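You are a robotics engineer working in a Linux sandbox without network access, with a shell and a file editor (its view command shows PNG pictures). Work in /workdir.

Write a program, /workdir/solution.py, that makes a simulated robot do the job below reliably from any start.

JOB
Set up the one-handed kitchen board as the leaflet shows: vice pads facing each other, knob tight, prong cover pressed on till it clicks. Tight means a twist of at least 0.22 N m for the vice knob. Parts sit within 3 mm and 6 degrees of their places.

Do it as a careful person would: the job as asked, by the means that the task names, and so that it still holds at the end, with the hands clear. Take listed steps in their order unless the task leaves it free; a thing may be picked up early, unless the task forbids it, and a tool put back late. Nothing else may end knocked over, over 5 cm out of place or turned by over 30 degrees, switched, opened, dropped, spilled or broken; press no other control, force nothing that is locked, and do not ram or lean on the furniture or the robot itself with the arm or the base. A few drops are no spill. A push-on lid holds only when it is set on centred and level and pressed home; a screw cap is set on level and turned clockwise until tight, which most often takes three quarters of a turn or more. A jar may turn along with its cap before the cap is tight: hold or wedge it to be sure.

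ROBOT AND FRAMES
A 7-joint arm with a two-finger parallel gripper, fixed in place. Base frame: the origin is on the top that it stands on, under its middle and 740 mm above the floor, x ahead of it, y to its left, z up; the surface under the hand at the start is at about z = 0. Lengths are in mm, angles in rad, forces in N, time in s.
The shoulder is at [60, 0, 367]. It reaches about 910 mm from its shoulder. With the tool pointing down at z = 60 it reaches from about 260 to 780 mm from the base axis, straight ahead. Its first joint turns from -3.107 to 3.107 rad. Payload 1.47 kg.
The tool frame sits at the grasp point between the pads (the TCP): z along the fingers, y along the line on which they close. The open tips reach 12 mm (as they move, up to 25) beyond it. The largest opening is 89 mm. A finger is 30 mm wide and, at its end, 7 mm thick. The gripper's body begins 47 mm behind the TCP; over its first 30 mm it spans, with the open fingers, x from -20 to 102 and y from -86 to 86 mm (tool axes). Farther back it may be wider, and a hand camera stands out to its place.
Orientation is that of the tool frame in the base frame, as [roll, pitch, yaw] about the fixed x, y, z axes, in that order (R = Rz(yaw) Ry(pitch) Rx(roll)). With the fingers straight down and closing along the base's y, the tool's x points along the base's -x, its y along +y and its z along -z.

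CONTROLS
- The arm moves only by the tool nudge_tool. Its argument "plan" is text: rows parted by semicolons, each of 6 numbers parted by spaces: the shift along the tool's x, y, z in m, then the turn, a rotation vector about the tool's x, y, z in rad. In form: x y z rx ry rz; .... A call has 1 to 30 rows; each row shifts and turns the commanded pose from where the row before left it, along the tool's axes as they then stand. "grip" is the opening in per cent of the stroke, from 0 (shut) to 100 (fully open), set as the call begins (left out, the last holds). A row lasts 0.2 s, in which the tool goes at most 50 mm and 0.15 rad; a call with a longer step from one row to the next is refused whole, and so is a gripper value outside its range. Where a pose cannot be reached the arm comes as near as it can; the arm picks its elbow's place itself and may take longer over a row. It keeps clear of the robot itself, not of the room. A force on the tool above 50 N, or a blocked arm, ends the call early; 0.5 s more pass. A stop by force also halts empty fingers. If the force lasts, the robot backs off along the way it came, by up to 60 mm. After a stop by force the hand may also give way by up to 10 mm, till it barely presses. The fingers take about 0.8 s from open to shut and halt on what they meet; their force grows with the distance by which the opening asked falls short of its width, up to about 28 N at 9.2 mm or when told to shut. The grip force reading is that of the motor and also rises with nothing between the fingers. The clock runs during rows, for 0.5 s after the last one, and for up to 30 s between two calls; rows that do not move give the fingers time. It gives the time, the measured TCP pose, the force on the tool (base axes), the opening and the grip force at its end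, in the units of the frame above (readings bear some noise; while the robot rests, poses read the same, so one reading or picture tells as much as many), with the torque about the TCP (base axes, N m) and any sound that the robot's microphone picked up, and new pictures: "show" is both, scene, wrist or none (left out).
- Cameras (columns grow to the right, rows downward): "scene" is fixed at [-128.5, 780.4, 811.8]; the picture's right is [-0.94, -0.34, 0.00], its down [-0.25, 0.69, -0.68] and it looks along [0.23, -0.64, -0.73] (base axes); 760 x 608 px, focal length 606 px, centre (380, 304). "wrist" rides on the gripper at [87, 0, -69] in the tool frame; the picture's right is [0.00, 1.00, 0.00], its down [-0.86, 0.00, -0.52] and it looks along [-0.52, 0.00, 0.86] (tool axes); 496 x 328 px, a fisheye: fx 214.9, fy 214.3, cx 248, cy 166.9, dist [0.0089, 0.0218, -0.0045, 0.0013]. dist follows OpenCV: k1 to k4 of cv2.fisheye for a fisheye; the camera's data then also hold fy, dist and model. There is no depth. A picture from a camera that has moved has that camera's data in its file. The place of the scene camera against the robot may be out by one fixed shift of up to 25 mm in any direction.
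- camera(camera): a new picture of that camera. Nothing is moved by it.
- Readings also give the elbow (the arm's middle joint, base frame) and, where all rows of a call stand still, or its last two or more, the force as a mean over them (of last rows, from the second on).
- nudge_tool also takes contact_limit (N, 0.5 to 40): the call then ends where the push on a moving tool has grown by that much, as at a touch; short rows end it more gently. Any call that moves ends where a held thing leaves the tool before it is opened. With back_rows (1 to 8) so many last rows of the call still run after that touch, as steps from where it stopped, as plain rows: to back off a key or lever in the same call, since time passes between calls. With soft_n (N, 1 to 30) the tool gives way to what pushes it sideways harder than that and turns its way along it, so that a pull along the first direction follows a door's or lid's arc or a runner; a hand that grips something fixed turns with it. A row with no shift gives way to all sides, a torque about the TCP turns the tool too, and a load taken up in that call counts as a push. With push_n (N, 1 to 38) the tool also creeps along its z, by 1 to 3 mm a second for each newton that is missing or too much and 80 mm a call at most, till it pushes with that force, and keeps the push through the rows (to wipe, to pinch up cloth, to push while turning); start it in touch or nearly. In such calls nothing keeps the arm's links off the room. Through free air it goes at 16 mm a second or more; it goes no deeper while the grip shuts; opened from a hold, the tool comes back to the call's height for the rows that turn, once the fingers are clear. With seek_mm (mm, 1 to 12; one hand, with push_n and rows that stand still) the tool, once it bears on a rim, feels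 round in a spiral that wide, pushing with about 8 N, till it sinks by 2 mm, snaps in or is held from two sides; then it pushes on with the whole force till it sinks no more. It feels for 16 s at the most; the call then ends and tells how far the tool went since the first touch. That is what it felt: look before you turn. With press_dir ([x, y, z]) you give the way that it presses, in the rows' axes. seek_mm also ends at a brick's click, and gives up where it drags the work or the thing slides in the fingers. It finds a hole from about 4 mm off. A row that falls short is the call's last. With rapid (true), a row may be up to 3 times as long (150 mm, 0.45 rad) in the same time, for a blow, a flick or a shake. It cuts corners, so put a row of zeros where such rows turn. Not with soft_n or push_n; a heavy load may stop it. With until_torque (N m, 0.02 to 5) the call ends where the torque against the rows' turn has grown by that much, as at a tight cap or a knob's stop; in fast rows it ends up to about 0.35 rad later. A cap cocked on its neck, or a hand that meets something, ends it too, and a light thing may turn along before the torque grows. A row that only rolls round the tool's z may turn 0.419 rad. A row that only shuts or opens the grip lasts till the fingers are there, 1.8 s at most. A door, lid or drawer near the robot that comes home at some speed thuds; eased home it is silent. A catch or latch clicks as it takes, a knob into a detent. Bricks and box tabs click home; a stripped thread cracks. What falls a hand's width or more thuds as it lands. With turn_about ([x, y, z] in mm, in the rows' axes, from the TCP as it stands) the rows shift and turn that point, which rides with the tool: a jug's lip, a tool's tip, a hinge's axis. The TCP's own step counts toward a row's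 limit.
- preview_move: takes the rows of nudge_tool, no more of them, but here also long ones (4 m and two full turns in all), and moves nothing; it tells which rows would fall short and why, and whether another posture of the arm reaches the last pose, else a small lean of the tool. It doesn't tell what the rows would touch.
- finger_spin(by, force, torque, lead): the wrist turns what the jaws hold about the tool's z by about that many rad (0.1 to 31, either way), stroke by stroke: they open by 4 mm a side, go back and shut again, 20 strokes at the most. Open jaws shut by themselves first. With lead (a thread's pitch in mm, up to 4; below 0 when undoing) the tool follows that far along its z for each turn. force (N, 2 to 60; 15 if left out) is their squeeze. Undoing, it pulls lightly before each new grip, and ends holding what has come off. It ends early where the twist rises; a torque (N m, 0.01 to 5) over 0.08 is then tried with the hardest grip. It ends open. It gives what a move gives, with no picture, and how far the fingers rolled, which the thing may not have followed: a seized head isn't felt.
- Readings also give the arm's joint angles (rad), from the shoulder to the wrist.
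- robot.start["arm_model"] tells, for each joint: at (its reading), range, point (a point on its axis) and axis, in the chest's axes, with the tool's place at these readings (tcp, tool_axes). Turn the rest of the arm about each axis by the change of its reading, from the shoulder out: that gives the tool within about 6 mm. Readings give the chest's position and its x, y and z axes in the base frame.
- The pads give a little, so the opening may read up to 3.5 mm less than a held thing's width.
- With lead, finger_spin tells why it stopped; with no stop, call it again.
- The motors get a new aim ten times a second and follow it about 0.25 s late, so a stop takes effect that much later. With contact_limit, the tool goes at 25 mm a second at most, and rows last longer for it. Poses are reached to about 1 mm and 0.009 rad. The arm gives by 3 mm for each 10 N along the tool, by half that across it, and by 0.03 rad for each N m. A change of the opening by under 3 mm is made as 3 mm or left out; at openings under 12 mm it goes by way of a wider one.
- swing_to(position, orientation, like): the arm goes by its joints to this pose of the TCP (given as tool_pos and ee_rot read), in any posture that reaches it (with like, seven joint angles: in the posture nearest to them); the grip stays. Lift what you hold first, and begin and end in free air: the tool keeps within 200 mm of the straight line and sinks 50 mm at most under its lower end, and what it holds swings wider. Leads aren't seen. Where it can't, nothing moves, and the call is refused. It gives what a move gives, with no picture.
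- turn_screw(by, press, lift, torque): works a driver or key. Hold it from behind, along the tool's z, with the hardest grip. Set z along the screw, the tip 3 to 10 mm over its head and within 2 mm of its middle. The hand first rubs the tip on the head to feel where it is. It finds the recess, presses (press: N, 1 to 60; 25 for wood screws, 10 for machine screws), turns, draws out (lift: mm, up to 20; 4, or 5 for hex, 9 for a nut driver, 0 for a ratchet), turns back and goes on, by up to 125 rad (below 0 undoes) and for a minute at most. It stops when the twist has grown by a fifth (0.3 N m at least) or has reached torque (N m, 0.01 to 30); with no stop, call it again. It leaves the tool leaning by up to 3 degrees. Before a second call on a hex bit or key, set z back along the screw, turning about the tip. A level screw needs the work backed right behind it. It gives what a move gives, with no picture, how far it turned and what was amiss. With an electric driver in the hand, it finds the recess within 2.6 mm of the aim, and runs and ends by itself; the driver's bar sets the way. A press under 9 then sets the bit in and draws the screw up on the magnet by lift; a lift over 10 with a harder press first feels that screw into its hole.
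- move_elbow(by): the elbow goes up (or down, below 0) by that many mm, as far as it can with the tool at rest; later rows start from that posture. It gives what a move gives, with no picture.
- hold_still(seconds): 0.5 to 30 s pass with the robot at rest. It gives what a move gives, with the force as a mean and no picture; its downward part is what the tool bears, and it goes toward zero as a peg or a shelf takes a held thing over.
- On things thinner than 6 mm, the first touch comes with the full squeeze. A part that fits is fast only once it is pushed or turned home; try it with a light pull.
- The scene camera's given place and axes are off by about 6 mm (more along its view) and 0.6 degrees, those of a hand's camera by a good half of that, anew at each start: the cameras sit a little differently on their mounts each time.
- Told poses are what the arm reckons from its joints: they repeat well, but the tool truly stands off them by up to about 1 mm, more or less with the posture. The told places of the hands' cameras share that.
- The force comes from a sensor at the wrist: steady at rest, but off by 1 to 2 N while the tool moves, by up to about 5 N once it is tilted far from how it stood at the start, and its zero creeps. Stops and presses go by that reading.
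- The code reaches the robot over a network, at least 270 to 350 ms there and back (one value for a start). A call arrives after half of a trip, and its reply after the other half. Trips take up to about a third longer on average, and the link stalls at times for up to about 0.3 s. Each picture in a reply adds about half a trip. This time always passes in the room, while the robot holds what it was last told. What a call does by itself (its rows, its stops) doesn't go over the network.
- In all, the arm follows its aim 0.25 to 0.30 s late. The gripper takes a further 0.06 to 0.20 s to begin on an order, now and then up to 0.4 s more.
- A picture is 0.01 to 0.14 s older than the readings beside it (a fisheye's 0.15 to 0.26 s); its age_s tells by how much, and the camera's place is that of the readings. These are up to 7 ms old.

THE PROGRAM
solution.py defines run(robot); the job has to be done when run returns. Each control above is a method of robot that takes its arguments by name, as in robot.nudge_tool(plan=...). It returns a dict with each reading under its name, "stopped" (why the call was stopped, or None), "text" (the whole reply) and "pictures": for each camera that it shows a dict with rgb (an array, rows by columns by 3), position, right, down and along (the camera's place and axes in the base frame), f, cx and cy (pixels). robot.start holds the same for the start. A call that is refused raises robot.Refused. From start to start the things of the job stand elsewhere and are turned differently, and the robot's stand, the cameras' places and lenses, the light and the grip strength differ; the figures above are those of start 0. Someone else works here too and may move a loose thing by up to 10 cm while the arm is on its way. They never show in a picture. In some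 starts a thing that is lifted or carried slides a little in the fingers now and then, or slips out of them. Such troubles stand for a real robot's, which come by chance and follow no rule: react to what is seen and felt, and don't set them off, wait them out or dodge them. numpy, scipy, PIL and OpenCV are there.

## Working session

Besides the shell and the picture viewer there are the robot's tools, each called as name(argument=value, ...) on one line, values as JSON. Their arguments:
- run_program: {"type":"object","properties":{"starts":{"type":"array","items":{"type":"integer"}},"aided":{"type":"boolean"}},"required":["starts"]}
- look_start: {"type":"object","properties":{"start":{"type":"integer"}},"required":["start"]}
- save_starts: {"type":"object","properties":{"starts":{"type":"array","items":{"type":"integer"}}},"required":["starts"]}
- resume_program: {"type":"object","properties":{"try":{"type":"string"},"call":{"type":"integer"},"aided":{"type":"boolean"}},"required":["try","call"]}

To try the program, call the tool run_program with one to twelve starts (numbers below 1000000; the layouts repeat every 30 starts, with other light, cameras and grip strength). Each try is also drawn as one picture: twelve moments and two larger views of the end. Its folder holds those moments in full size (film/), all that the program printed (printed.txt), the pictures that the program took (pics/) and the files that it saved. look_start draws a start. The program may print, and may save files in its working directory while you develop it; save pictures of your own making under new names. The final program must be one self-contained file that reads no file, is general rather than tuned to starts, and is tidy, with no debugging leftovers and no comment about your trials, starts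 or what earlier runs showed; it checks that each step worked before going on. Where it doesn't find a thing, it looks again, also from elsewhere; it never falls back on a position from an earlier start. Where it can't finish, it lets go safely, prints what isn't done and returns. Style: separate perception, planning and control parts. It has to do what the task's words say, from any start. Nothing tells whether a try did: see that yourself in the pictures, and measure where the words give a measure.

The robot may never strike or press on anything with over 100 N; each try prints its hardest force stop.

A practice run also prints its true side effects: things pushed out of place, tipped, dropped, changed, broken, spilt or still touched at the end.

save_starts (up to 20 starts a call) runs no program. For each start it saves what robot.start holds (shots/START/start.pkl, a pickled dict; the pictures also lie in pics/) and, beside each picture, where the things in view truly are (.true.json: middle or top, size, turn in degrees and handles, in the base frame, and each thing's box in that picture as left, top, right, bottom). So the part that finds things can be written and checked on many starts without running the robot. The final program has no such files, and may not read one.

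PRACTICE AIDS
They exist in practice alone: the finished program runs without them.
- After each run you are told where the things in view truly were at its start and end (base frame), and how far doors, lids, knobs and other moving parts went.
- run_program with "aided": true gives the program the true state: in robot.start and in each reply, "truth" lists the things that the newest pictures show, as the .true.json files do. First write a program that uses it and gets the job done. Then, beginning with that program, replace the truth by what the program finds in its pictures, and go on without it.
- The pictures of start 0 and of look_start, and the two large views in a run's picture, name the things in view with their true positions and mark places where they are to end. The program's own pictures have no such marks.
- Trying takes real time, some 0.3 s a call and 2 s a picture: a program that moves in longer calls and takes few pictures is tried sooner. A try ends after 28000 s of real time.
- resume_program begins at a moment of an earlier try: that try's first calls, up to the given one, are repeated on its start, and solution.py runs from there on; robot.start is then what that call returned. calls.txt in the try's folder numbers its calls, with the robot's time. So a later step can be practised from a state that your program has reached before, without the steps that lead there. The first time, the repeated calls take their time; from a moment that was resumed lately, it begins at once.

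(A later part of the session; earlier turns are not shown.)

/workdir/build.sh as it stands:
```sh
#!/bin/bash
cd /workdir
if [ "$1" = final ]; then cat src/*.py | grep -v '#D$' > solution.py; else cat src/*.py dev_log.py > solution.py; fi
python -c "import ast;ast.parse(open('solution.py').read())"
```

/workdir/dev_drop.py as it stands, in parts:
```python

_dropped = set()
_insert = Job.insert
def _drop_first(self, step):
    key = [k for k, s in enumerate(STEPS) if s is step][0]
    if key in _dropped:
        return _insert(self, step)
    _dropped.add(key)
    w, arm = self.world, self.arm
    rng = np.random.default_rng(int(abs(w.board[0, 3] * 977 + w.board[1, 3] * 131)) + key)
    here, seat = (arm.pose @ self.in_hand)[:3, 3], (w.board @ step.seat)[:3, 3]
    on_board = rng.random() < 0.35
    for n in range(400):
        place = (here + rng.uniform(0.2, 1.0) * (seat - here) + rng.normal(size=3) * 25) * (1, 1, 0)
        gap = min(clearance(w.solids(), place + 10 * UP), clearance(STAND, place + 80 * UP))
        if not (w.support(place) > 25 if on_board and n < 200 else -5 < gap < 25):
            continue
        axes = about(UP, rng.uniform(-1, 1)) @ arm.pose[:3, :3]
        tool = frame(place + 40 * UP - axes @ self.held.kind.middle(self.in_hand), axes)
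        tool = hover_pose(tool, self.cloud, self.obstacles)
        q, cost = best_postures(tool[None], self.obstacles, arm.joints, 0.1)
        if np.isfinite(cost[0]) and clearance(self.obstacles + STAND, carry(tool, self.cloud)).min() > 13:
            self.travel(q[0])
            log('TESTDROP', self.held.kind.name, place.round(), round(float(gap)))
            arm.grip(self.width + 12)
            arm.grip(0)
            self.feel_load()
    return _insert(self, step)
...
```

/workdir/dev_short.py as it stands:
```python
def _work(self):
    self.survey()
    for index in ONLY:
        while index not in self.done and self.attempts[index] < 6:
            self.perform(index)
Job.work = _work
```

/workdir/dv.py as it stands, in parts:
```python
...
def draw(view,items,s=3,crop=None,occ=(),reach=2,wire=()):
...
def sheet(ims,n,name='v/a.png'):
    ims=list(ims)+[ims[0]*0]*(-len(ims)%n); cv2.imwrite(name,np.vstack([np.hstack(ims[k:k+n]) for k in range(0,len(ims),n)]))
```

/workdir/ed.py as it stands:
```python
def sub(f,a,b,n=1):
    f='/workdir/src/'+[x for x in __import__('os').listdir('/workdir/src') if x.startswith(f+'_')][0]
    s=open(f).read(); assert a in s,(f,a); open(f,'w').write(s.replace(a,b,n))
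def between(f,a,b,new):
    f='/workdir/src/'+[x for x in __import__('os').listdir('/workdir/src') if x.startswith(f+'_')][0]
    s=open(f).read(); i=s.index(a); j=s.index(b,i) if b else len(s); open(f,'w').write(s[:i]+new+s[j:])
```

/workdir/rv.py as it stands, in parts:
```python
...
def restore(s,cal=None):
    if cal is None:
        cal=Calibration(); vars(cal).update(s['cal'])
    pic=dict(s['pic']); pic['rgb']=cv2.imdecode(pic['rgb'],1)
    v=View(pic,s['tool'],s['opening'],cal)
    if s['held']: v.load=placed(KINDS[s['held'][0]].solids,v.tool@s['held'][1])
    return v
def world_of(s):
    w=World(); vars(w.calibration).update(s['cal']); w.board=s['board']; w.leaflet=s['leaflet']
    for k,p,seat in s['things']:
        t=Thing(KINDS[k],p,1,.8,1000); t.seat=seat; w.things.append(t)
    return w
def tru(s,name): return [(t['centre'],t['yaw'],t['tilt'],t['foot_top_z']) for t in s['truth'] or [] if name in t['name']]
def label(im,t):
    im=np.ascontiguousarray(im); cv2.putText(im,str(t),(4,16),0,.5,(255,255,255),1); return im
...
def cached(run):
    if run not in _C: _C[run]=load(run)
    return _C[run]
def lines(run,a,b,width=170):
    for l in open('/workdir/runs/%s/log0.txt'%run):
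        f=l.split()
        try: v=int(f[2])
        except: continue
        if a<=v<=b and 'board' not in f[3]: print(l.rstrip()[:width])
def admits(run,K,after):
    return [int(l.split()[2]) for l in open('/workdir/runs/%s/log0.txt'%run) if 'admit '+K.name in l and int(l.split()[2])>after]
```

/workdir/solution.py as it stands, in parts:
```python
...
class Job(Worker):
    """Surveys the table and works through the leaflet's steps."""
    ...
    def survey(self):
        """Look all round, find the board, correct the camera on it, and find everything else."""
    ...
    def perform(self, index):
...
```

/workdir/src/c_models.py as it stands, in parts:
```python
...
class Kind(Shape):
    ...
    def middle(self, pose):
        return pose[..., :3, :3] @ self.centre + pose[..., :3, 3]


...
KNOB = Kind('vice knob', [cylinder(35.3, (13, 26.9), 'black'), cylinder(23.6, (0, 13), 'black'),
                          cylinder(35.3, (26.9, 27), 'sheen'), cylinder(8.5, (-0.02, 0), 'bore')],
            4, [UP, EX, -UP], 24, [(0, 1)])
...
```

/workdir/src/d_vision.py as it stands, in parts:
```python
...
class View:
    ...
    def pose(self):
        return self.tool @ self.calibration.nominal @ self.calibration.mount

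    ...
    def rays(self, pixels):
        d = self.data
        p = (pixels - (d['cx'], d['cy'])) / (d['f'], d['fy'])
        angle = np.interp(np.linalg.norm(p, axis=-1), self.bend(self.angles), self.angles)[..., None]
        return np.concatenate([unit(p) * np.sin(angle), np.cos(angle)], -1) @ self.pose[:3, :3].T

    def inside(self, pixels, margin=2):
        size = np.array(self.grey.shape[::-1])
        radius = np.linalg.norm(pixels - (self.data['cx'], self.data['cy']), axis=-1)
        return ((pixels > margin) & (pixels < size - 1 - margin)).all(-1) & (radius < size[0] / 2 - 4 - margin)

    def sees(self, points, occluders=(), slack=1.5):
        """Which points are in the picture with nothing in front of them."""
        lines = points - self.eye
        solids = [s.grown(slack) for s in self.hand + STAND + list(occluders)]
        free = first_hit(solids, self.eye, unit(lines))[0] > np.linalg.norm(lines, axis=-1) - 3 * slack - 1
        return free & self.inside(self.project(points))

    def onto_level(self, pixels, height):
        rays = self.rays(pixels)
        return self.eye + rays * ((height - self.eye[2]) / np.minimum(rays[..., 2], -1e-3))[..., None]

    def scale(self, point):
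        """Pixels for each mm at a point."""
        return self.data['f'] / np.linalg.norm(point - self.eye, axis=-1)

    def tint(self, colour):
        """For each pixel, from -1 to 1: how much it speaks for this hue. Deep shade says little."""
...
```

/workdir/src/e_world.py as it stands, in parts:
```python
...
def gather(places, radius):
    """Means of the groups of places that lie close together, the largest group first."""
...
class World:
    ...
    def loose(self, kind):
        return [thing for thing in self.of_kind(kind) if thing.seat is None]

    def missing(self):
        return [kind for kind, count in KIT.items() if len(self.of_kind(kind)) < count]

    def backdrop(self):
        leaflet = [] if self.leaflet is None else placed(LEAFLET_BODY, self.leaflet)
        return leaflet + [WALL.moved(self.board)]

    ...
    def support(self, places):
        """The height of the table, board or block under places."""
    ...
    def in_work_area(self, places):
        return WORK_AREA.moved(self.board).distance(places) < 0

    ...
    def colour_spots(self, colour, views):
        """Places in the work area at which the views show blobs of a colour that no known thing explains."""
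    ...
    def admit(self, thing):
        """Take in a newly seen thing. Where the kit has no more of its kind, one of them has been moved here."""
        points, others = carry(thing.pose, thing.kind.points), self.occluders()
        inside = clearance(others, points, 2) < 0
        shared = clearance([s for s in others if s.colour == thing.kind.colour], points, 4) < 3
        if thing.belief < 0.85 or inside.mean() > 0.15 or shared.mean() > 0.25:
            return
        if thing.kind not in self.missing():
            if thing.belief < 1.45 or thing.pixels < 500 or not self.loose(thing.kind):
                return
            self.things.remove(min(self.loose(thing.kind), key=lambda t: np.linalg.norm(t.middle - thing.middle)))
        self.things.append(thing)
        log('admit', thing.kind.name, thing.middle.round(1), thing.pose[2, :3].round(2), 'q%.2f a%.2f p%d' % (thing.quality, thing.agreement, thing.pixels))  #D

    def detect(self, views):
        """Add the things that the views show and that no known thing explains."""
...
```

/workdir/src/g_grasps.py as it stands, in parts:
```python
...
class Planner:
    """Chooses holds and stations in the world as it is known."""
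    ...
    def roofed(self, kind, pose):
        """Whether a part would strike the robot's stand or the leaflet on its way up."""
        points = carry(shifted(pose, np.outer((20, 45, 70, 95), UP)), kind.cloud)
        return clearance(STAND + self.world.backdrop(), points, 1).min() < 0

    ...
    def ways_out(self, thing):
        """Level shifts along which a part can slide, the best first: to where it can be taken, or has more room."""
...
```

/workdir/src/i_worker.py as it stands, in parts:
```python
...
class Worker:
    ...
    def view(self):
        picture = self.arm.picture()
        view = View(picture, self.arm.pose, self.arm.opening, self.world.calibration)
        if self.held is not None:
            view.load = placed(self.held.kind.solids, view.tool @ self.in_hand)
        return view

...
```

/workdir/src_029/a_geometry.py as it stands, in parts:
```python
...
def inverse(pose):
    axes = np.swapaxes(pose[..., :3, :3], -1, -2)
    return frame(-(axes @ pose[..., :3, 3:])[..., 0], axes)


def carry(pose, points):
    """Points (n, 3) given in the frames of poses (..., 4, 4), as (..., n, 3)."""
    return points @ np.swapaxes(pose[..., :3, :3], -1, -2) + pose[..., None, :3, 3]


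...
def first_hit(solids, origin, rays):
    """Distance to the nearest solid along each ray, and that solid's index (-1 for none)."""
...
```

View /workdir/v/a.png

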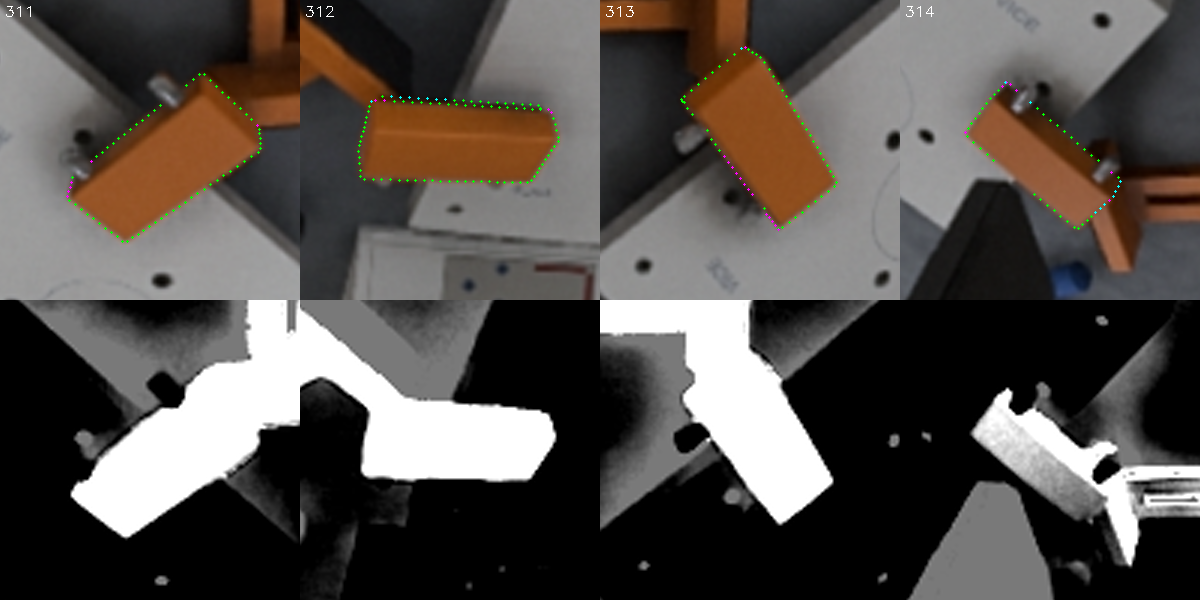

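```bash
cd /workdir && python - <<'EOF'
from ed import *
between('e',"            _, _, stats, centroids = cv2.connected","        return gather(places, 0.6",'''            mask = view.tint(colour) > 0
            mask[mask] = first_hit(known, view.eye, view.rays(np.argwhere(mask)[:, ::-1]))[1] < 0
            _, _, stats, centroids = cv2.connectedComponentsWithStats(mask.astype(np.uint8))
            pixels, areas = centroids[1:], stats[1:, cv2.CC_STAT_AREA]
            spots = view.onto_level(pixels, 20.0)
            spots = view.onto_level(pixels, 20.0 + self.support(spots))
            areas = areas / view.scale(spots) ** 2
            sized = (areas > largest ** 2 / 25) & (areas < 4 * largest ** 2)
            places += list(spots[sized & view.sees(spots, self.backdrop(), 4) & self.in_work_area(spots)])
''')
EOF
cat > q.py <<'EOF'
from rv import *
V=cached('033_start2'); w=world_of(V[312]); views=[restore(V[k],w.calibration) for k in (311,312)]
print(w.colour_spots('orange',views))
w.detect(views)
lines('033_start2',128,136,140)
EOF
OMP_NUM_THREADS=1 python q.py | cut -c1-200; cat reg.py
```

```text
[array([ 295.372, -479.889,   48.125])]
  
   parts b up[0.1 0.  1. ] q0.08 a0.10 p24 | parts b up[-0.1  0.   1. ] q0.08 a-0.61 p117 | parts b up[-0.  0.  1.] q0.06 a-0.56 p80 | parts b up[ 0.1 -0.   1. ] q-0.04 a-0.35 p32 | parts b up[-0. -0.
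  
   fixed v up[-0.1 -1.   0. ] q0.88 a0.73 p3672 | fixed v up[ 0.1 -1.   0. ] q0.86 a0.73 p3636 | fixed v up[-0.1 -1.   0. ] q0.88 a0.77 p3756 | fixed v up[ 0.1 -1.   0. ] q0.86 a0.73 p3636 | fixed v u
admit fixed vice jaw [ 299.4 -480.4   39.3] [-0.11 -0.99  0.  ] q0.88 a0.77 p3756
 602  1280 128    in hand a0.17
 609  1293 129    in hand a-0.03
 609  1293 129    free_hand: the part sits badly in the fingers
 612  1299 130    in hand a0.21
 618  1311 131    in hand a-0.03
 618  1311 131    free_hand: the part sits badly in the fingers
 624  1332 131    cut: stopped in row 30: the force on the tool changed by as much as was ask [  72.1 -384.2   48.2] [-0.1 -0.8  0.6]
 626  1336 131 ==== step prong holder
 636  1352 134 admit prong holder [  69.4 -382.7   19.8] [ 1. -0.  0.] q0.75 a0.89 p5787
 636  1352 134 admit parts block [ 489.8 -984.2   16. ] [-0.01 -0.12  0.99] q0.63 a0.86 p808
 637  1356 134 plan True c6.0 w40 [  95 -393   31] tilt30 [ 342 -225   57] tilt60
 642  1366 135    pre-grasp q0.83 a0.89 [-0.224 -0.264 -0.145 -0.    -0.     0.   ]
 648  1379 135    gripped 39.6 28.2 [-0.048  0.074 -0.85   0.002  0.007 -0.006] [-0.08 -0.1  -0.28]
 653  1390 136    in hand a0.53
import os; os.environ['OMP_NUM_THREADS']='1'
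import sys,glob,multiprocessing as mp
import rv,dv
from rv import *
dv.log=lambda *a,level=0:None
def one(run):
    cv2.setNumThreads(1)
    f=open('/workdir/runs/%s/views.pkl'%run,'rb'); V=[None]
    n=int([l for l in open('/workdir/runs/%s/log0.txt'%run) if 'calibrated' in l][0].split()[2])
    for k in range(n+1): V.append(pickle.load(f))
    w=world_of(V[n+1]); w.things=[]
    views=[restore(V[k],w.calibration) for k in range(1,n+1)]
    T={}
    for k in range(1,n+1):
        for t in V[k]['truth'] or []: T[(t['name'],tuple(t['centre']))]=t
    t0=time.time(); w.detect(views); out=[]
    for t in w.things:
        c=carry(t.pose,boxc(t.kind)[None])[0]
        d=min([np.linalg.norm(c-x['centre']) for x in T.values() if t.kind.name in x['name']]+[999])
        if d>5: out.append('OFF %s %.0f b%.2f'%(t.kind.name,d,t.belief))
    return '%s %.0fs missing %s %s'%(run,time.time()-t0,[k.name for k in w.missing()],out)
if __name__=='__main__':
    runs={}
    for d in sorted(glob.glob('/workdir/runs/0[2-9]*_start*/views.pkl')):
        r=d.split('/')[3]
        if os.path.getsize(d)>1e7: runs[r.split('_')[1]]=r
    with mp.Pool(4) as p:
        res=p.map(one,list(runs.values()))
    print(len(res),'runs; mean s',np.mean([float(r.split()[1][:-1]) for r in res]))
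    for r in res:
        if 'missing [] []' not in r: print(r)
```

```bash
cd /workdir && python - <<'EOF'
from ed import *
sub('e',"""        if thing.belief < 0.85 or inside.mean() > 0.15 or shared.mean() > 0.25:
            return
        if thing.kind not in self.missing():
            if thing.belief < 1.45 or thing.pixels < 500 or not self.loose(thing.kind):
                return
            self.things.remove(min(self.loose(thing.kind), key=lambda t: np.linalg.norm(t.middle - thing.middle)))
""","""        if thing.belief < 0.85 or inside.mean() > 0.15 or shared.mean() > 0.25:
            return
        if thing.kind not in self.missing():
            moves = {old: np.linalg.norm(old.middle - thing.middle) for old in self.loose(thing.kind)}
            if thing.belief < 1.45 or thing.pixels < 500 or min(moves.values(), default=np.inf) > 160:
                return
            self.things.remove(min(moves, key=moves.get))
""")
EOF
time python reg.py
```

```text
Still running in the background as job /tmp/bash_jobs.1000/82b5837847ea (pid 8399).
```

```bash
cat /tmp/bash_jobs.1000/82b5837847ea/stdout /tmp/bash_jobs.1000/82b5837847ea/stderr; nproc
```

```text
42 runs; mean s 78.54761904761905
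033_start2 88s missing ['fixed vice jaw'] []
023_start13 59s missing [] ['OFF parts block 8 b1.35']
023_start16 90s missing [] ['OFF long bread guard 12 b1.30']
033_start6 64s missing [] ['OFF prong holder 5 b1.62']
028_start14 71s missing [] ['OFF long bread guard 14 b1.79']
028_start23 58s missing [] ['OFF parts block 15 b1.66']
028_start24 94s missing [] ['OFF fixed vice jaw 15 b1.05']
029_start30 118s missing [] ['OFF parts block 999 b1.84', 'OFF parts block 999 b1.64', 'OFF short bread guard 999 b1.80', 'OFF long bread guard 999 b1.67', 'OFF prong holder 999 b1.60', 'OFF prong cover 999 b1.48', 'OFF fixed vice jaw 999 b1.56', 'OFF sliding vice jaw 999 b1.39', 'OFF jar peg 999 b1.79', 'OFF jar peg 999 b1.58', 'OFF jar peg 999 b1.26', 'OFF vice knob 999 b1.23']
029_start31 99s missing [] ['OFF parts block 999 b1.75', 'OFF parts block 999 b1.71', 'OFF short bread guard 999 b1.80', 'OFF long bread guard 999 b1.72', 'OFF prong holder 999 b1.58', 'OFF prong cover 999 b1.68', 'OFF fixed vice jaw 999 b1.71', 'OFF sliding vice jaw 999 b1.63', 'OFF jar peg 999 b1.73', 'OFF jar peg 999 b1.69', 'OFF jar peg 999 b1.63', 'OFF vice knob 999 b1.48']
029_start32 66s missing [] ['OFF parts block 999 b1.78', 'OFF parts block 999 b1.68', 'OFF long bread guard 999 b1.84', 'OFF short bread guard 999 b1.80', 'OFF prong holder 999 b1.56', 'OFF prong cover 999 b1.67', 'OFF fixed vice jaw 999 b1.76', 'OFF sliding vice jaw 999 b1.65', 'OFF jar peg 999 b1.71', 'OFF jar peg 999 b1.69', 'OFF jar peg 999 b1.49', 'OFF vice knob 999 b1.52']
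029_start33 54s missing [] ['OFF parts block 999 b1.90', 'OFF parts block 999 b1.90', 'OFF long bread guard 999 b1.82', 'OFF short bread guard 999 b1.69', 'OFF prong holder 999 b1.39', 'OFF prong cover 999 b1.67', 'OFF sliding vice jaw 999 b1.68', 'OFF fixed vice jaw 999 b1.45', 'OFF jar peg 999 b1.75', 'OFF jar peg 999 b1.75', 'OFF jar peg 999 b1.55', 'OFF vice knob 999 b1.40']
029_start34 91s missing [] ['OFF parts block 999 b1.81', 'OFF parts block 999 b1.77', 'OFF short bread guard 999 b1.88', 'OFF long bread guard 999 b1.81', 'OFF prong holder 999 b1.70', 'OFF prong cover 999 b1.35', 'OFF fixed vice jaw 999 b1.71', 'OFF sliding vice jaw 999 b1.18', 'OFF jar peg 999 b1.77', 'OFF jar peg 999 b1.62', 'OFF jar peg 999 b1.50', 'OFF vice knob 999 b1.49']
029_start35 63s missing [] ['OFF parts block 999 b1.88', 'OFF parts block 999 b1.81', 'OFF long bread guard 999 b1.92', 'OFF short bread guard 999 b1.67', 'OFF prong holder 999 b1.58', 'OFF prong cover 999 b1.75', 'OFF sliding vice jaw 999 b1.83', 'OFF fixed vice jaw 999 b1.52', 'OFF jar peg 999 b1.71', 'OFF jar peg 999 b1.69', 'OFF jar peg 999 b1.68', 'OFF vice knob 999 b1.60']
029_start36 44s missing [] ['OFF parts block 999 b1.86', 'OFF parts block 999 b1.73', 'OFF long bread guard 999 b1.78', 'OFF short bread guard 999 b1.74', 'OFF prong holder 999 b1.61', 'OFF prong cover 999 b1.76', 'OFF sliding vice jaw 999 b1.80', 'OFF fixed vice jaw 999 b1.32', 'OFF jar peg 999 b1.84', 'OFF jar peg 999 b1.79', 'OFF jar peg 999 b1.69', 'OFF vice knob 999 b1.54']
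029_start37 65s missing [] ['OFF parts block 999 b1.94', 'OFF parts block 999 b1.76', 'OFF long bread guard 999 b1.84', 'OFF short bread guard 999 b1.60', 'OFF prong holder 999 b1.57', 'OFF prong cover 999 b1.77', 'OFF sliding vice jaw 999 b1.73', 'OFF fixed vice jaw 999 b1.72', 'OFF jar peg 999 b1.73', 'OFF jar peg 999 b1.65', 'OFF jar peg 999 b1.61', 'OFF vice knob 999 b1.54']
029_start38 72s missing [] ['OFF parts block 999 b1.94', 'OFF parts block 999 b1.88', 'OFF long bread guard 999 b1.83', 'OFF short bread guard 999 b1.78', 'OFF prong holder 999 b1.53', 'OFF prong cover 999 b1.70', 'OFF sliding vice jaw 999 b1.81', 'OFF fixed vice jaw 999 b1.50', 'OFF jar peg 999 b1.80', 'OFF jar peg 999 b1.66', 'OFF jar peg 999 b1.66', 'OFF vice knob 999 b1.45']
029_start39 124s missing [] ['OFF parts block 999 b1.71', 'OFF parts block 999 b1.69', 'OFF short bread guard 999 b1.84', 'OFF long bread guard 999 b1.74', 'OFF prong holder 999 b1.61', 'OFF prong cover 999 b1.71', 'OFF sliding vice jaw 999 b1.52', 'OFF fixed vice jaw 999 b1.28', 'OFF jar peg 999 b1.79', 'OFF jar peg 999 b1.63', 'OFF jar peg 999 b1.59', 'OFF vice knob 999 b1.47']
029_start41 38s missing [] ['OFF parts block 999 b1.85', 'OFF parts block 999 b1.39', 'OFF short bread guard 999 b1.91', 'OFF long bread guard 999 b1.70', 'OFF prong holder 999 b1.55', 'OFF prong cover 999 b1.86', 'OFF sliding vice jaw 999 b1.70', 'OFF fixed vice jaw 999 b1.46', 'OFF jar peg 999 b1.85', 'OFF jar peg 999 b1.59', 'OFF jar peg 999 b1.59', 'OFF vice knob 999 b1.47']

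real	14m34.566s
user	24m44.778s
sys	0m28.518s
2
```

```bash
cd /workdir && python - <<'EOF'
s=open('dev_drop.py').read()
s=s.replace("_dropped = set()","_dropped = []").replace("if key in _dropped:","if _dropped.count(key) >= DROPS.get(key, 0):").replace("_dropped.add(key)","_dropped.append(key)")
s=s.replace("+ key)\n","+ key + 17 * len(_dropped))\n")
s+='''
def _work(self):
    self.survey()
    for index in DROPS:
        while index not in self.done and self.attempts[index] < CAP:
            self.perform(index)
Job.work = _work
'''
open('dev_drop2.py','w').write(s)
EOF
./build.sh; cat dev_drop2.py >> solution.py; echo "DROPS, CAP = {2: 2, 3: 2, 5: 0, 6: 2}, 14" >> solution.py; python -c "import ast;ast.parse(open('solution.py').read())"; cat sm2.py
```

```text
import sys,glob,re,collections
for d in sorted(glob.glob('/workdir/runs/%s_start*'%sys.argv[1])):
    print('===',d.split('/')[-1]); cur=None; blocks=[]
    for l in open(d+'/log0.txt'):
        t=l[15:].strip(); f=l.split()
        if t.startswith('==== '):
            if t!=cur or 'done' in blocks[-1]: blocks.append(collections.Counter()); blocks[-1].name=t[10:]+' v'+f[2]+' c'+f[0]; cur=t
            blocks[-1]['n']+=1
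        elif not blocks: continue
        elif t.startswith('SETBACK'): blocks[-1][t[8:40]]+=1
        elif t.startswith('TESTDROP'): blocks[-1].name+=' DROP v'+f[2]+' '+t[t.index('['):]
        elif t.startswith('drag '): blocks[-1]['drag']+=1
        elif t.startswith('plan False'): blocks[-1]['stop']+=1
        elif t.startswith('search'): blocks[-1]['search']+=1
    for b in blocks:
        if b['n']>int(sys.argv[2]): print('  ',b.name,dict(b))
```

run_program(starts=[2,5,10,11], aided=true)

```text
start 2: the program ran to its end; ended at 1653 s after 820 calls; force stops 0; side effects: none; picture: runs/034_start2/film.png
truly, at the start (base frame, mm): long bread guard middle [379.0, 5.0, 20.0], turned 32.0 degrees; short bread guard middle [261.0, 164.0, 17.0], turned 37.0 degrees; prong holder middle [252.0, 235.0, 23.0], turned 85.0 degrees; fixed vice jaw middle [101.0, -168.0, 10.0], turned 168.0 degrees; sliding vice jaw middle [304.0, -561.0, 17.0], turned 140.0 degrees; jar peg middle [175.0, -552.0, 11.0], turned -109.0 degrees; jar peg middle [197.0, -793.0, 27.0], turned -55.0 degrees; jar peg middle [126.0, -695.0, 27.0], turned 117.0 degrees; prong cover middle [515.0, 107.0, 19.0], turned 57.0 degrees; vice knob middle [434.0, -554.0, 14.0], turned 88.0 degrees; leaflet middle [542.0, -287.0, 133.0], turned -88.0 degrees; one-handed kitchen board middle [290.0, -310.0, 26.0], turned -90.0 degrees; parts block middle [262.0, 40.0, 10.0], turned -96.0 degrees
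truly, at the end (base frame, mm): long bread guard middle [379.0, 5.0, 20.0], turned 32.0 degrees; short bread guard middle [261.0, 164.0, 17.0], turned 37.0 degrees; fixed vice jaw middle [101.0, -168.0, 10.0], turned 168.0 degrees; sliding vice jaw middle [350.0, -354.0, 45.0], turned -90.0 degrees; jar peg middle [175.0, -552.0, 11.0], turned -109.0 degrees; jar peg middle [197.0, -793.0, 27.0], turned -55.0 degrees; jar peg middle [126.0, -695.0, 27.0], turned 117.0 degrees; prong cover middle [345.0, -215.0, 48.0], turned 97.0 degrees; vice knob middle [350.0, -330.0, 53.0], turned 136.0 degrees; one-handed kitchen board middle [290.0, -310.0, 26.0], turned -90.0 degrees; leaflet middle [542.0, -287.0, 133.0], turned -88.0 degrees; parts block middle [106.0, -566.0, 10.0], turned -108.0 degrees; parts block middle [262.0, 40.0, 10.0], turned -96.0 degrees
Not done: short bread guard (it is not in its place).
Not done: long bread guard (it is not in its place).
Not done: fixed vice jaw (it is not in its place).
Not done: jar peg (it is not in its place).
Not done: jar peg (it is not in its place).
Not done: jar peg (it is not in its place).

start 5: the program ran to its end; ended at 1725 s after 858 calls; force stops 0; side effects: none; picture: runs/034_start5/film.png
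truly, at the start (base frame, mm): long bread guard middle [692.0, 190.0, 17.0], turned -133.0 degrees; short bread guard middle [719.0, 310.0, 17.0], turned -168.0 degrees; prong holder middle [320.0, 282.0, 23.0], turned -80.0 degrees; fixed vice jaw middle [527.0, 346.0, 10.0], turned 144.0 degrees; sliding vice jaw middle [266.0, -251.0, 17.0], turned -145.0 degrees; jar peg middle [98.0, -255.0, 27.0], turned -98.0 degrees; jar peg middle [315.0, -336.0, 27.0], turned 60.0 degrees; jar peg middle [27.0, -216.0, 27.0], turned -56.0 degrees; prong cover middle [803.0, 184.0, 19.0], turned -86.0 degrees; vice knob middle [154.0, -281.0, 14.0], turned 101.0 degrees; leaflet middle [582.0, -176.0, 133.0], turned -132.0 degrees; one-handed kitchen board middle [410.0, 0.0, 26.0], turned -135.0 degrees; parts block middle [156.0, -148.0, 10.0], turned -135.0 degrees
truly, at the end (base frame, mm): long bread guard middle [692.0, 190.0, 17.0], turned -133.0 degrees; short bread guard middle [719.0, 310.0, 17.0], turned -168.0 degrees; fixed vice jaw middle [527.0, 346.0, 10.0], turned 144.0 degrees; sliding vice jaw middle [421.0, -73.0, 45.0], turned -135.0 degrees; jar peg middle [98.0, -255.0, 27.0], turned -98.0 degrees; jar peg middle [315.0, -336.0, 27.0], turned 60.0 degrees; jar peg middle [27.0, -216.0, 27.0], turned -56.0 degrees; prong cover middle [515.0, 28.0, 48.0], turned -19.0 degrees; vice knob middle [437.0, -56.0, 53.0], turned 98.0 degrees; one-handed kitchen board middle [409.0, 0.0, 26.0], turned -135.0 degrees; leaflet middle [582.0, -176.0, 133.0], turned -132.0 degrees; parts block middle [156.0, -148.0, 10.0], turned -135.0 degrees; parts block middle [604.0, 230.0, 10.0], turned -135.0 degrees
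Not done: short bread guard (it is not in its place).
Not done: long bread guard (it is not in its place).
Not done: fixed vice jaw (it is not in its place).
Not done: jar peg (it is not in its place).
Not done: jar peg (it is not in its place).
Not done: jar peg (it is not in its place).

start 10: the program ran to its end; ended at 1756 s after 985 calls; force stops 0; side effects: none; picture: runs/034_start10/film.png
truly, at the start (base frame, mm): long bread guard middle [375.0, 287.0, 17.0], turned 102.0 degrees; short bread guard middle [46.0, 247.0, 20.0], turned 9.0 degrees; prong holder middle [161.0, 451.0, 23.0], turned 77.0 degrees; fixed vice jaw middle [69.0, 430.0, 10.0], turned -164.0 degrees; sliding vice jaw middle [328.0, -204.0, 17.0], turned -90.0 degrees; jar peg middle [423.0, -171.0, 27.0], turned 9.0 degrees; jar peg middle [300.0, -329.0, 27.0], turned -133.0 degrees; jar peg middle [430.0, -246.0, 27.0], turned -52.0 degrees; prong cover middle [326.0, 505.0, 19.0], turned 121.0 degrees; leaflet middle [569.0, 40.0, 133.0], turned -90.0 degrees; parts block middle [146.0, 303.0, 10.0], turned -83.0 degrees
truly, at the end (base frame, mm): long bread guard middle [378.0, 284.0, 17.0], turned 99.0 degrees; short bread guard middle [46.0, 247.0, 20.0], turned 9.0 degrees; fixed vice jaw middle [69.0, 430.0, 10.0], turned -164.0 degrees; sliding vice jaw middle [356.0, 0.0, 45.0], turned -89.0 degrees; jar peg middle [423.0, -171.0, 27.0], turned 9.0 degrees; jar peg middle [300.0, -329.0, 27.0], turned -133.0 degrees; jar peg middle [430.0, -246.0, 27.0], turned -52.0 degrees; prong cover middle [347.0, 139.0, 48.0], turned 100.0 degrees; vice knob middle [355.0, 24.0, 53.0], turned 159.0 degrees; one-handed kitchen board middle [295.0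, 43.0, 26.0], turned -89.0 degrees; leaflet middle [569.0, 40.0, 133.0], turned -90.0 degrees; parts block middle [215.0, -245.0, 10.0], turned -90.0 degrees; parts block middle [146.0, 303.0, 10.0], turned -83.0 degrees
Not done: short bread guard (it is not in its place).
Not done: long bread guard (it is not in its place).
Not done: fixed vice jaw (it is not in its place).
Not done: jar peg (it is not in its place).
Not done: jar peg (it is not in its place).
Not done: jar peg (it is not in its place).

start 11: the program ran to its end; ended at 1399 s after 641 calls; force stops 0; side effects: none; picture: runs/034_start11/film.png
truly, at the start (base frame, mm): long bread guard middle [58.0, 284.0, 17.0], turned -89.0 degrees; short bread guard middle [330.0, 336.0, 17.0], turned -85.0 degrees; prong holder middle [478.0, 391.0, 23.0], turned -148.0 degrees; fixed vice jaw middle [65.0, 466.0, 10.0], turned -133.0 degrees; sliding vice jaw middle [337.0, -315.0, 17.0], turned -45.0 degrees; jar peg middle [225.0, -264.0, 27.0], turned -126.0 degrees; jar peg middle [15.0, -250.0, 27.0], turned -9.0 degrees; jar peg middle [225.0, -210.0, 27.0], turned 21.0 degrees; prong cover middle [386.0, 332.0, 19.0], turned 171.0 degrees; vice knob middle [389.0, -150.0, 14.0], turned 83.0 degrees; leaflet middle [519.0, 40.0, 133.0], turned -90.0 degrees; one-handed kitchen board middle [240.0, 40.0, 26.0], turned -90.0 degrees; parts block middle [215.0, 340.0, 10.0], turned -90.0 degrees
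truly, at the end (base frame, mm): long bread guard middle [58.0, 284.0, 17.0], turned -89.0 degrees; short bread guard middle [330.0, 336.0, 17.0], turned -85.0 degrees; fixed vice jaw middle [65.0, 466.0, 10.0], turned -133.0 degrees; sliding vice jaw middle [299.0, -2.0, 45.0], turned -90.0 degrees; jar peg middle [225.0, -264.0, 27.0], turned -126.0 degrees; jar peg middle [15.0, -250.0, 27.0], turned -9.0 degrees; jar peg middle [225.0, -210.0, 27.0], turned 21.0 degrees; prong cover middle [295.0, 134.0, 48.0], turned 37.0 degrees; vice knob middle [382.0, -51.0, 14.0], turned -134.0 degrees; one-handed kitchen board middle [240.0, 40.0, 26.0], turned -90.0 degrees; leaflet middle [519.0, 40.0, 133.0], turned -90.0 degrees; parts block middle [165.0, -245.0, 10.0], turned -90.0 degrees; parts block middle [215.0, 340.0, 10.0], turned -90.0 degrees
Not done: short bread guard (it is not in its place).
Not done: long bread guard (it is not in its place).
Not done: fixed vice jaw (it is not in its place).
Not done: vice knob (no way was found to take the vice knob).
Not done: jar peg (it is not in its place).
Not done: jar peg (it is not in its place).
Not done: jar peg (it is not in its place).
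```

```bash
cd /workdir; python sm2.py 034 0; grep -h "ends\|did not arrive\|not reached" runs/034_*/log0.txt | cut -c1-260 | awk '{print}' | grep -v "ends 0.[2-9]\|ends 1" | head -40
```

```text
=== 034_start10
   prong holder v19 c48 DROP v23 [330. 159.  -0.] -11 DROP v29 [401. 184.   0.] 1 {'n': 4, 'the part slipped out': 2, 'search': 2, 'stop': 1}
   prong cover v45 c194 DROP v49 [359. 341.   0.] 2 DROP v58 [298. 230.   0.] 20 {'n': 4, 'the part slipped out': 2, 'search': 2, 'stop': 1}
   sliding vice jaw v80 c355 {'n': 1}
   vice knob v88 c395 DROP v92 [ 242. -161.    0.] 9 DROP v121 [256. -94.   0.] -10 {'n': 5, 'the part slipped out': 2, 'search': 3, 'drag': 1, 'stop': 1}
=== 034_start11
   prong holder v19 c49 DROP v23 [311. 128.   0.] -12 DROP v29 [350. 141.   0.] 2 {'n': 4, 'the part slipped out': 2, 'search': 2, 'stop': 1}
   prong cover v47 c193 DROP v51 [333. 176.   0.] -10 DROP v60 [315. 165.   0.] -10 {'n': 3, 'the part slipped out': 2, 'search': 2}
   sliding vice jaw v73 c310 {'n': 1}
   vice knob v81 c356 DROP v85 [ 375. -123.    0.] 25 {'n': 14, 'the part slipped out': 1, 'search': 1, 'no way was found to take the vic': 13}
=== 034_start2
   prong holder v32 c83 DROP v36 [333. -50.   0.] 16 DROP v42 [ 345. -115.    0.] 24 {'n': 4, 'the part slipped out': 3, 'search': 3}
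   prong cover v58 c216 DROP v62 [ 408. -157.    0.] 9 DROP v96 [ 437. -103.    0.] 12 {'n': 5, 'the part slipped out': 3, 'search': 3, 'stop': 2}
   sliding vice jaw v109 c452 {'n': 1}
   vice knob v117 c492 DROP v121 [ 357. -493.    0.] 14 DROP v148 [ 292. -321.    0.] -10 {'n': 5, 'the part slipped out': 2, 'search': 2, 'stop': 2}
=== 034_start5
   prong holder v19 c48 DROP v23 [393. 150.   0.] 7 DROP v29 [502.  95.   0.] -9 {'n': 3, 'the part slipped out': 2, 'search': 2}
   prong cover v39 c158 DROP v43 [513.  93.   0.] -9 DROP v52 [587.  86.   0.] 16 {'n': 6, 'the part slipped out': 2, 'search': 2, 'drag': 1, 'stop': 2}
   sliding vice jaw v93 c420 {'n': 1}
   vice knob v104 c472 DROP v108 [ 330. -165.    0.] 4 DROP v126 [397. 143.   0.] 0 {'n': 6, 'the part slipped out': 2, 'search': 2, 'stop': 3}
 159   324  40    ends -0.25
 272   547  63    ends 0.13
 114   256  34    ends -0.25
 268   563  65    ends -0.73
 262   544  67    ends 0.05
 269   559  69    ends 0.05
 276   569  71    ends 0.08
 319   660  80    ends 0.01
 328   680  82    ends -0.24
  90   200  28    ends -0.25
 236   501  57    ends -0.01
 244   520  59    ends -0.01
 253   538  61    ends -0.04
 290   610  67    ends -0.75
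 332   703  76    ends -0.15
```

```bash
cd /workdir && cat > q.py <<'EOF'
from rv import *
run='034_start11'; V=cached(run); lines(run,85,95,150)
k=admits(run,KNOB,86)[1]; w=world_of(V[k+1]); t=w.loose(KNOB)[0]; print(tru(V[k],'knob'),t.middle,t.pose[2,:3],carry(inverse(w.board),t.middle[None]),inverse(w.board)@w.leaflet)
p=Planner(w); print(p.roofed(KNOB,t.pose),[s[:2].round() for s in p.ways_out(t)])
sheet([label(draw(restore(V[j]),[t.solids],1,wire=w.backdrop()[:1]),j) for j in (k-2,k-1,k)],3)
EOF
OMP_NUM_THREADS=1 python q.py
```

```text
 374   772  85    pre-grasp q0.69 a0.66 [ 0.683  0.07  -0.052 -0.     0.    -0.   ]
 380   784  85    gripped 36.0 25.0 [ 0.231 -0.482  0.312  0.002 -0.004 -0.001] [ 0.58 -1.52  0.24]
 382   790  85 TESTDROP vice knob [ 375. -123.    0.] 25
 383   791  85    HEARD heard: thud
 384   793  85 LOST vice knob 0.0 [ 375.  -123.4  121.6]
 384   793  85 SETBACK the part slipped out
 384   793  85 ==== step vice knob
 385   795  85 search [ 375. -123.    0.] ['vice knob']
 389   802  87 admit vice knob [139.5 121.5  45.7] [ 1.  0. -0.] q0.28 a0.64 p470
 397   820  90 admit vice knob [139.3 109.   45.3] [ 1.  0. -0.] q0.20 a0.66 p3132
 405   845  93 inspect sliding vice jaw q0.77 a0.53 [-1.686 -0.28   0.531  0.004 -0.006  0.005]
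 405   845  93 shove 0 0.0 (np.float64(8.221913301757931), 0)
 405   845  93 shove 14 2.0 (np.float64(5.773748231086325), 14)
 405   845  93 shove 22 2.5 (np.float64(5.74179608037543), 22)
 405   845  93 shove 28 3.0 (np.float64(5.74179608037543), 22)
 405   845  93 shove 34 3.4 (np.float64(5.533239303866528), 34)
 405   845  93 shove 40 3.8 (np.float64(5.533239303866528), 34)
 405   845  93 SETBACK no way was found to take the vice knob
 405   845  93 ==== step vice knob
[([382.0, -51.0, 14.0], -134.0, 180, [0.0, 27.0])] [139.285 108.95   45.274] [ 1.  0. -0.] [[-68.808 -99.712  17.648]] [[  1.     -0.004  -0.      3.383]
 [  0.004   1.     -0.001 180.131]
 [  0.      0.001   1.    -28.3  ]
 [  0.      0.      0.      1.   ]]
True [array([ 83., -34.]), array([81., 62.]), array([83., 11.]), array([83., 34.]), array([ 81., -62.]), array([ 83., -11.]), array([ 77., 100.]), array([  77., -100.]), array([59.,  8.]), array([55., 23.]), array([59., -8.]), array([48., 37.]), array([ 55., -23.]), array([  48., -116.]), array([ 41., 100.]), array([ 48., -37.]), array([37., 48.]), array([ 37., -48.]), array([23., 55.]), array([ 23., -55.]), array([24.,  3.]), array([24., -3.]), array([22.,  9.]), array([22., -9.]), array([19., 15.]), array([ 19., -15.]), array([15., 19.]), array([ 15., -19.]), array([  16., -125.]), array([ 13., 101.]), array([ 9., 22.]), array([  9., -22.]), array([ 8., 59.]), array([  8., -59.]), array([ 3., 24.]), array([  3., -24.]), array([-3., 24.]), array([ -3., -24.]), array([-2., 12.]), array([ -2., -12.])]
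```

View /workdir/v/a.png

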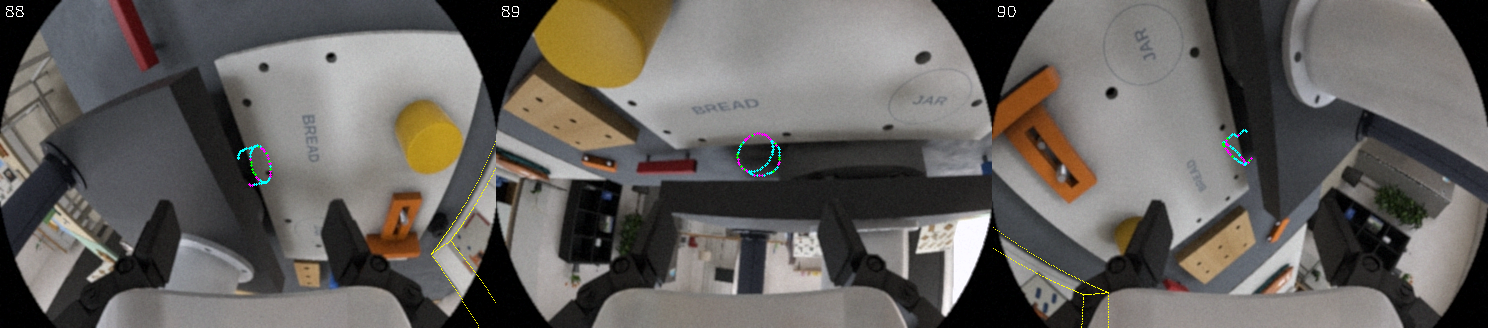

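```bash
cd /workdir && ls && wc -l src/* && cat build.sh && cat rv.py | head -120
```

```text
ba0.py
base0.py
base1.py
build.sh
cal0.npy
data.py
dev_collect.py
dev_drop.py
dev_drop2.py
dev_log.py
dev_short.py
dev_x.py
dv.py
e1.py
e2.py
e3.py
e4.py
ed.py
kin0.py
lg.sh
lint.py
pics
q.py
q2.py
reg.py
runs
rv.py
shots
sm.sh
sm2.py
solution.py
src
src_029
start0
t1.py
t2.py
t3.py
t4.py
t5.py
t6.py
t7.py
t8.py
tab.py
util.py
v
   229 src/a_geometry.py
   100 src/b_robot.py
   149 src/c_models.py
   324 src/d_vision.py
   394 src/e_world.py
   173 src/f_motion.py
   367 src/g_grasps.py
   117 src/h_arm.py
   239 src/i_worker.py
   394 src/j_job.py
  2486 total
#!/bin/bash
cd /workdir
if [ "$1" = final ]; then cat src/*.py | grep -v '#D$' > solution.py; else cat src/*.py dev_log.py > solution.py; fi
python -c "import ast;ast.parse(open('solution.py').read())"
from dv import *
import pickle
def log(*a,level=0): print(*a)
KINDS=list(KIT)
def load(run):
    import glob
    d=glob.glob('/workdir/runs/%s*'%run)[0]
    f=open(d+'/views.pkl','rb'); V=[None]
    while True:
        try: V.append(pickle.load(f))
        except EOFError: break
    return V
def restore(s,cal=None):
    if cal is None:
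        cal=Calibration(); vars(cal).update(s['cal'])
    pic=dict(s['pic']); pic['rgb']=cv2.imdecode(pic['rgb'],1)
    v=View(pic,s['tool'],s['opening'],cal)
    if s['held']: v.load=placed(KINDS[s['held'][0]].solids,v.tool@s['held'][1])
    return v
def world_of(s):
    w=World(); vars(w.calibration).update(s['cal']); w.board=s['board']; w.leaflet=s['leaflet']
    for k,p,seat in s['things']:
        t=Thing(KINDS[k],p,1,.8,1000); t.seat=seat; w.things.append(t)
    return w
def tru(s,name): return [(t['centre'],t['yaw'],t['tilt'],t['foot_top_z']) for t in s['truth'] or [] if name in t['name']]
def label(im,t):
    im=np.ascontiguousarray(im); cv2.putText(im,str(t),(4,16),0,.5,(255,255,255),1); return im
def boxc(K):
    return np.array([(K.reach(a)-K.reach(-a))/2 for a in np.eye(3)])
def held_report(V):
    last=None
    for k,s in enumerate(V):
        if s is None or not s['held']: last=None if s is None or not s['held'] else last; continue
        K=KINDS[s['held'][0]]; v=restore(s); P=v.tool@s['held'][1]; c=carry(P,boxc(K)[None])[0]
        T=[t for t in tru(s,K.name) if np.linalg.norm(t[0]-c)<40]
        if not T: continue
        t=T[0]; loc=carry(inverse(v.tool),np.array([t[0]],float))[0]
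        print('--' if last is None else '  ',k,K.name[:10],'true in tool',loc.round(1),'est',carry(s['held'][1],boxc(K)[None])[0].round(1),'tilt true %d est %.1f'%(t[2],np.degrees(np.arccos(P[2,2]))),'z',round(v.tool[2,3]))
        last=k
def pic(s,k=''): return label(cv2.imdecode(s['pic']['rgb'],1)[...,::-1],k)
def crop(s,P,h=60,z=3,k='',items=()):
    v=restore(s); return label(draw(v,items,z,(P,h*z)),k)
_C={}
def cached(run):
    if run not in _C: _C[run]=load(run)
    return _C[run]
def lines(run,a,b,width=170):
    for l in open('/workdir/runs/%s/log0.txt'%run):
        f=l.split()
        try: v=int(f[2])
        except: continue
        if a<=v<=b and 'board' not in f[3]: print(l.rstrip()[:width])
def admits(run,K,after):
    return [int(l.split()[2]) for l in open('/workdir/runs/%s/log0.txt'%run) if 'admit '+K.name in l and int(l.split()[2])>after]
```

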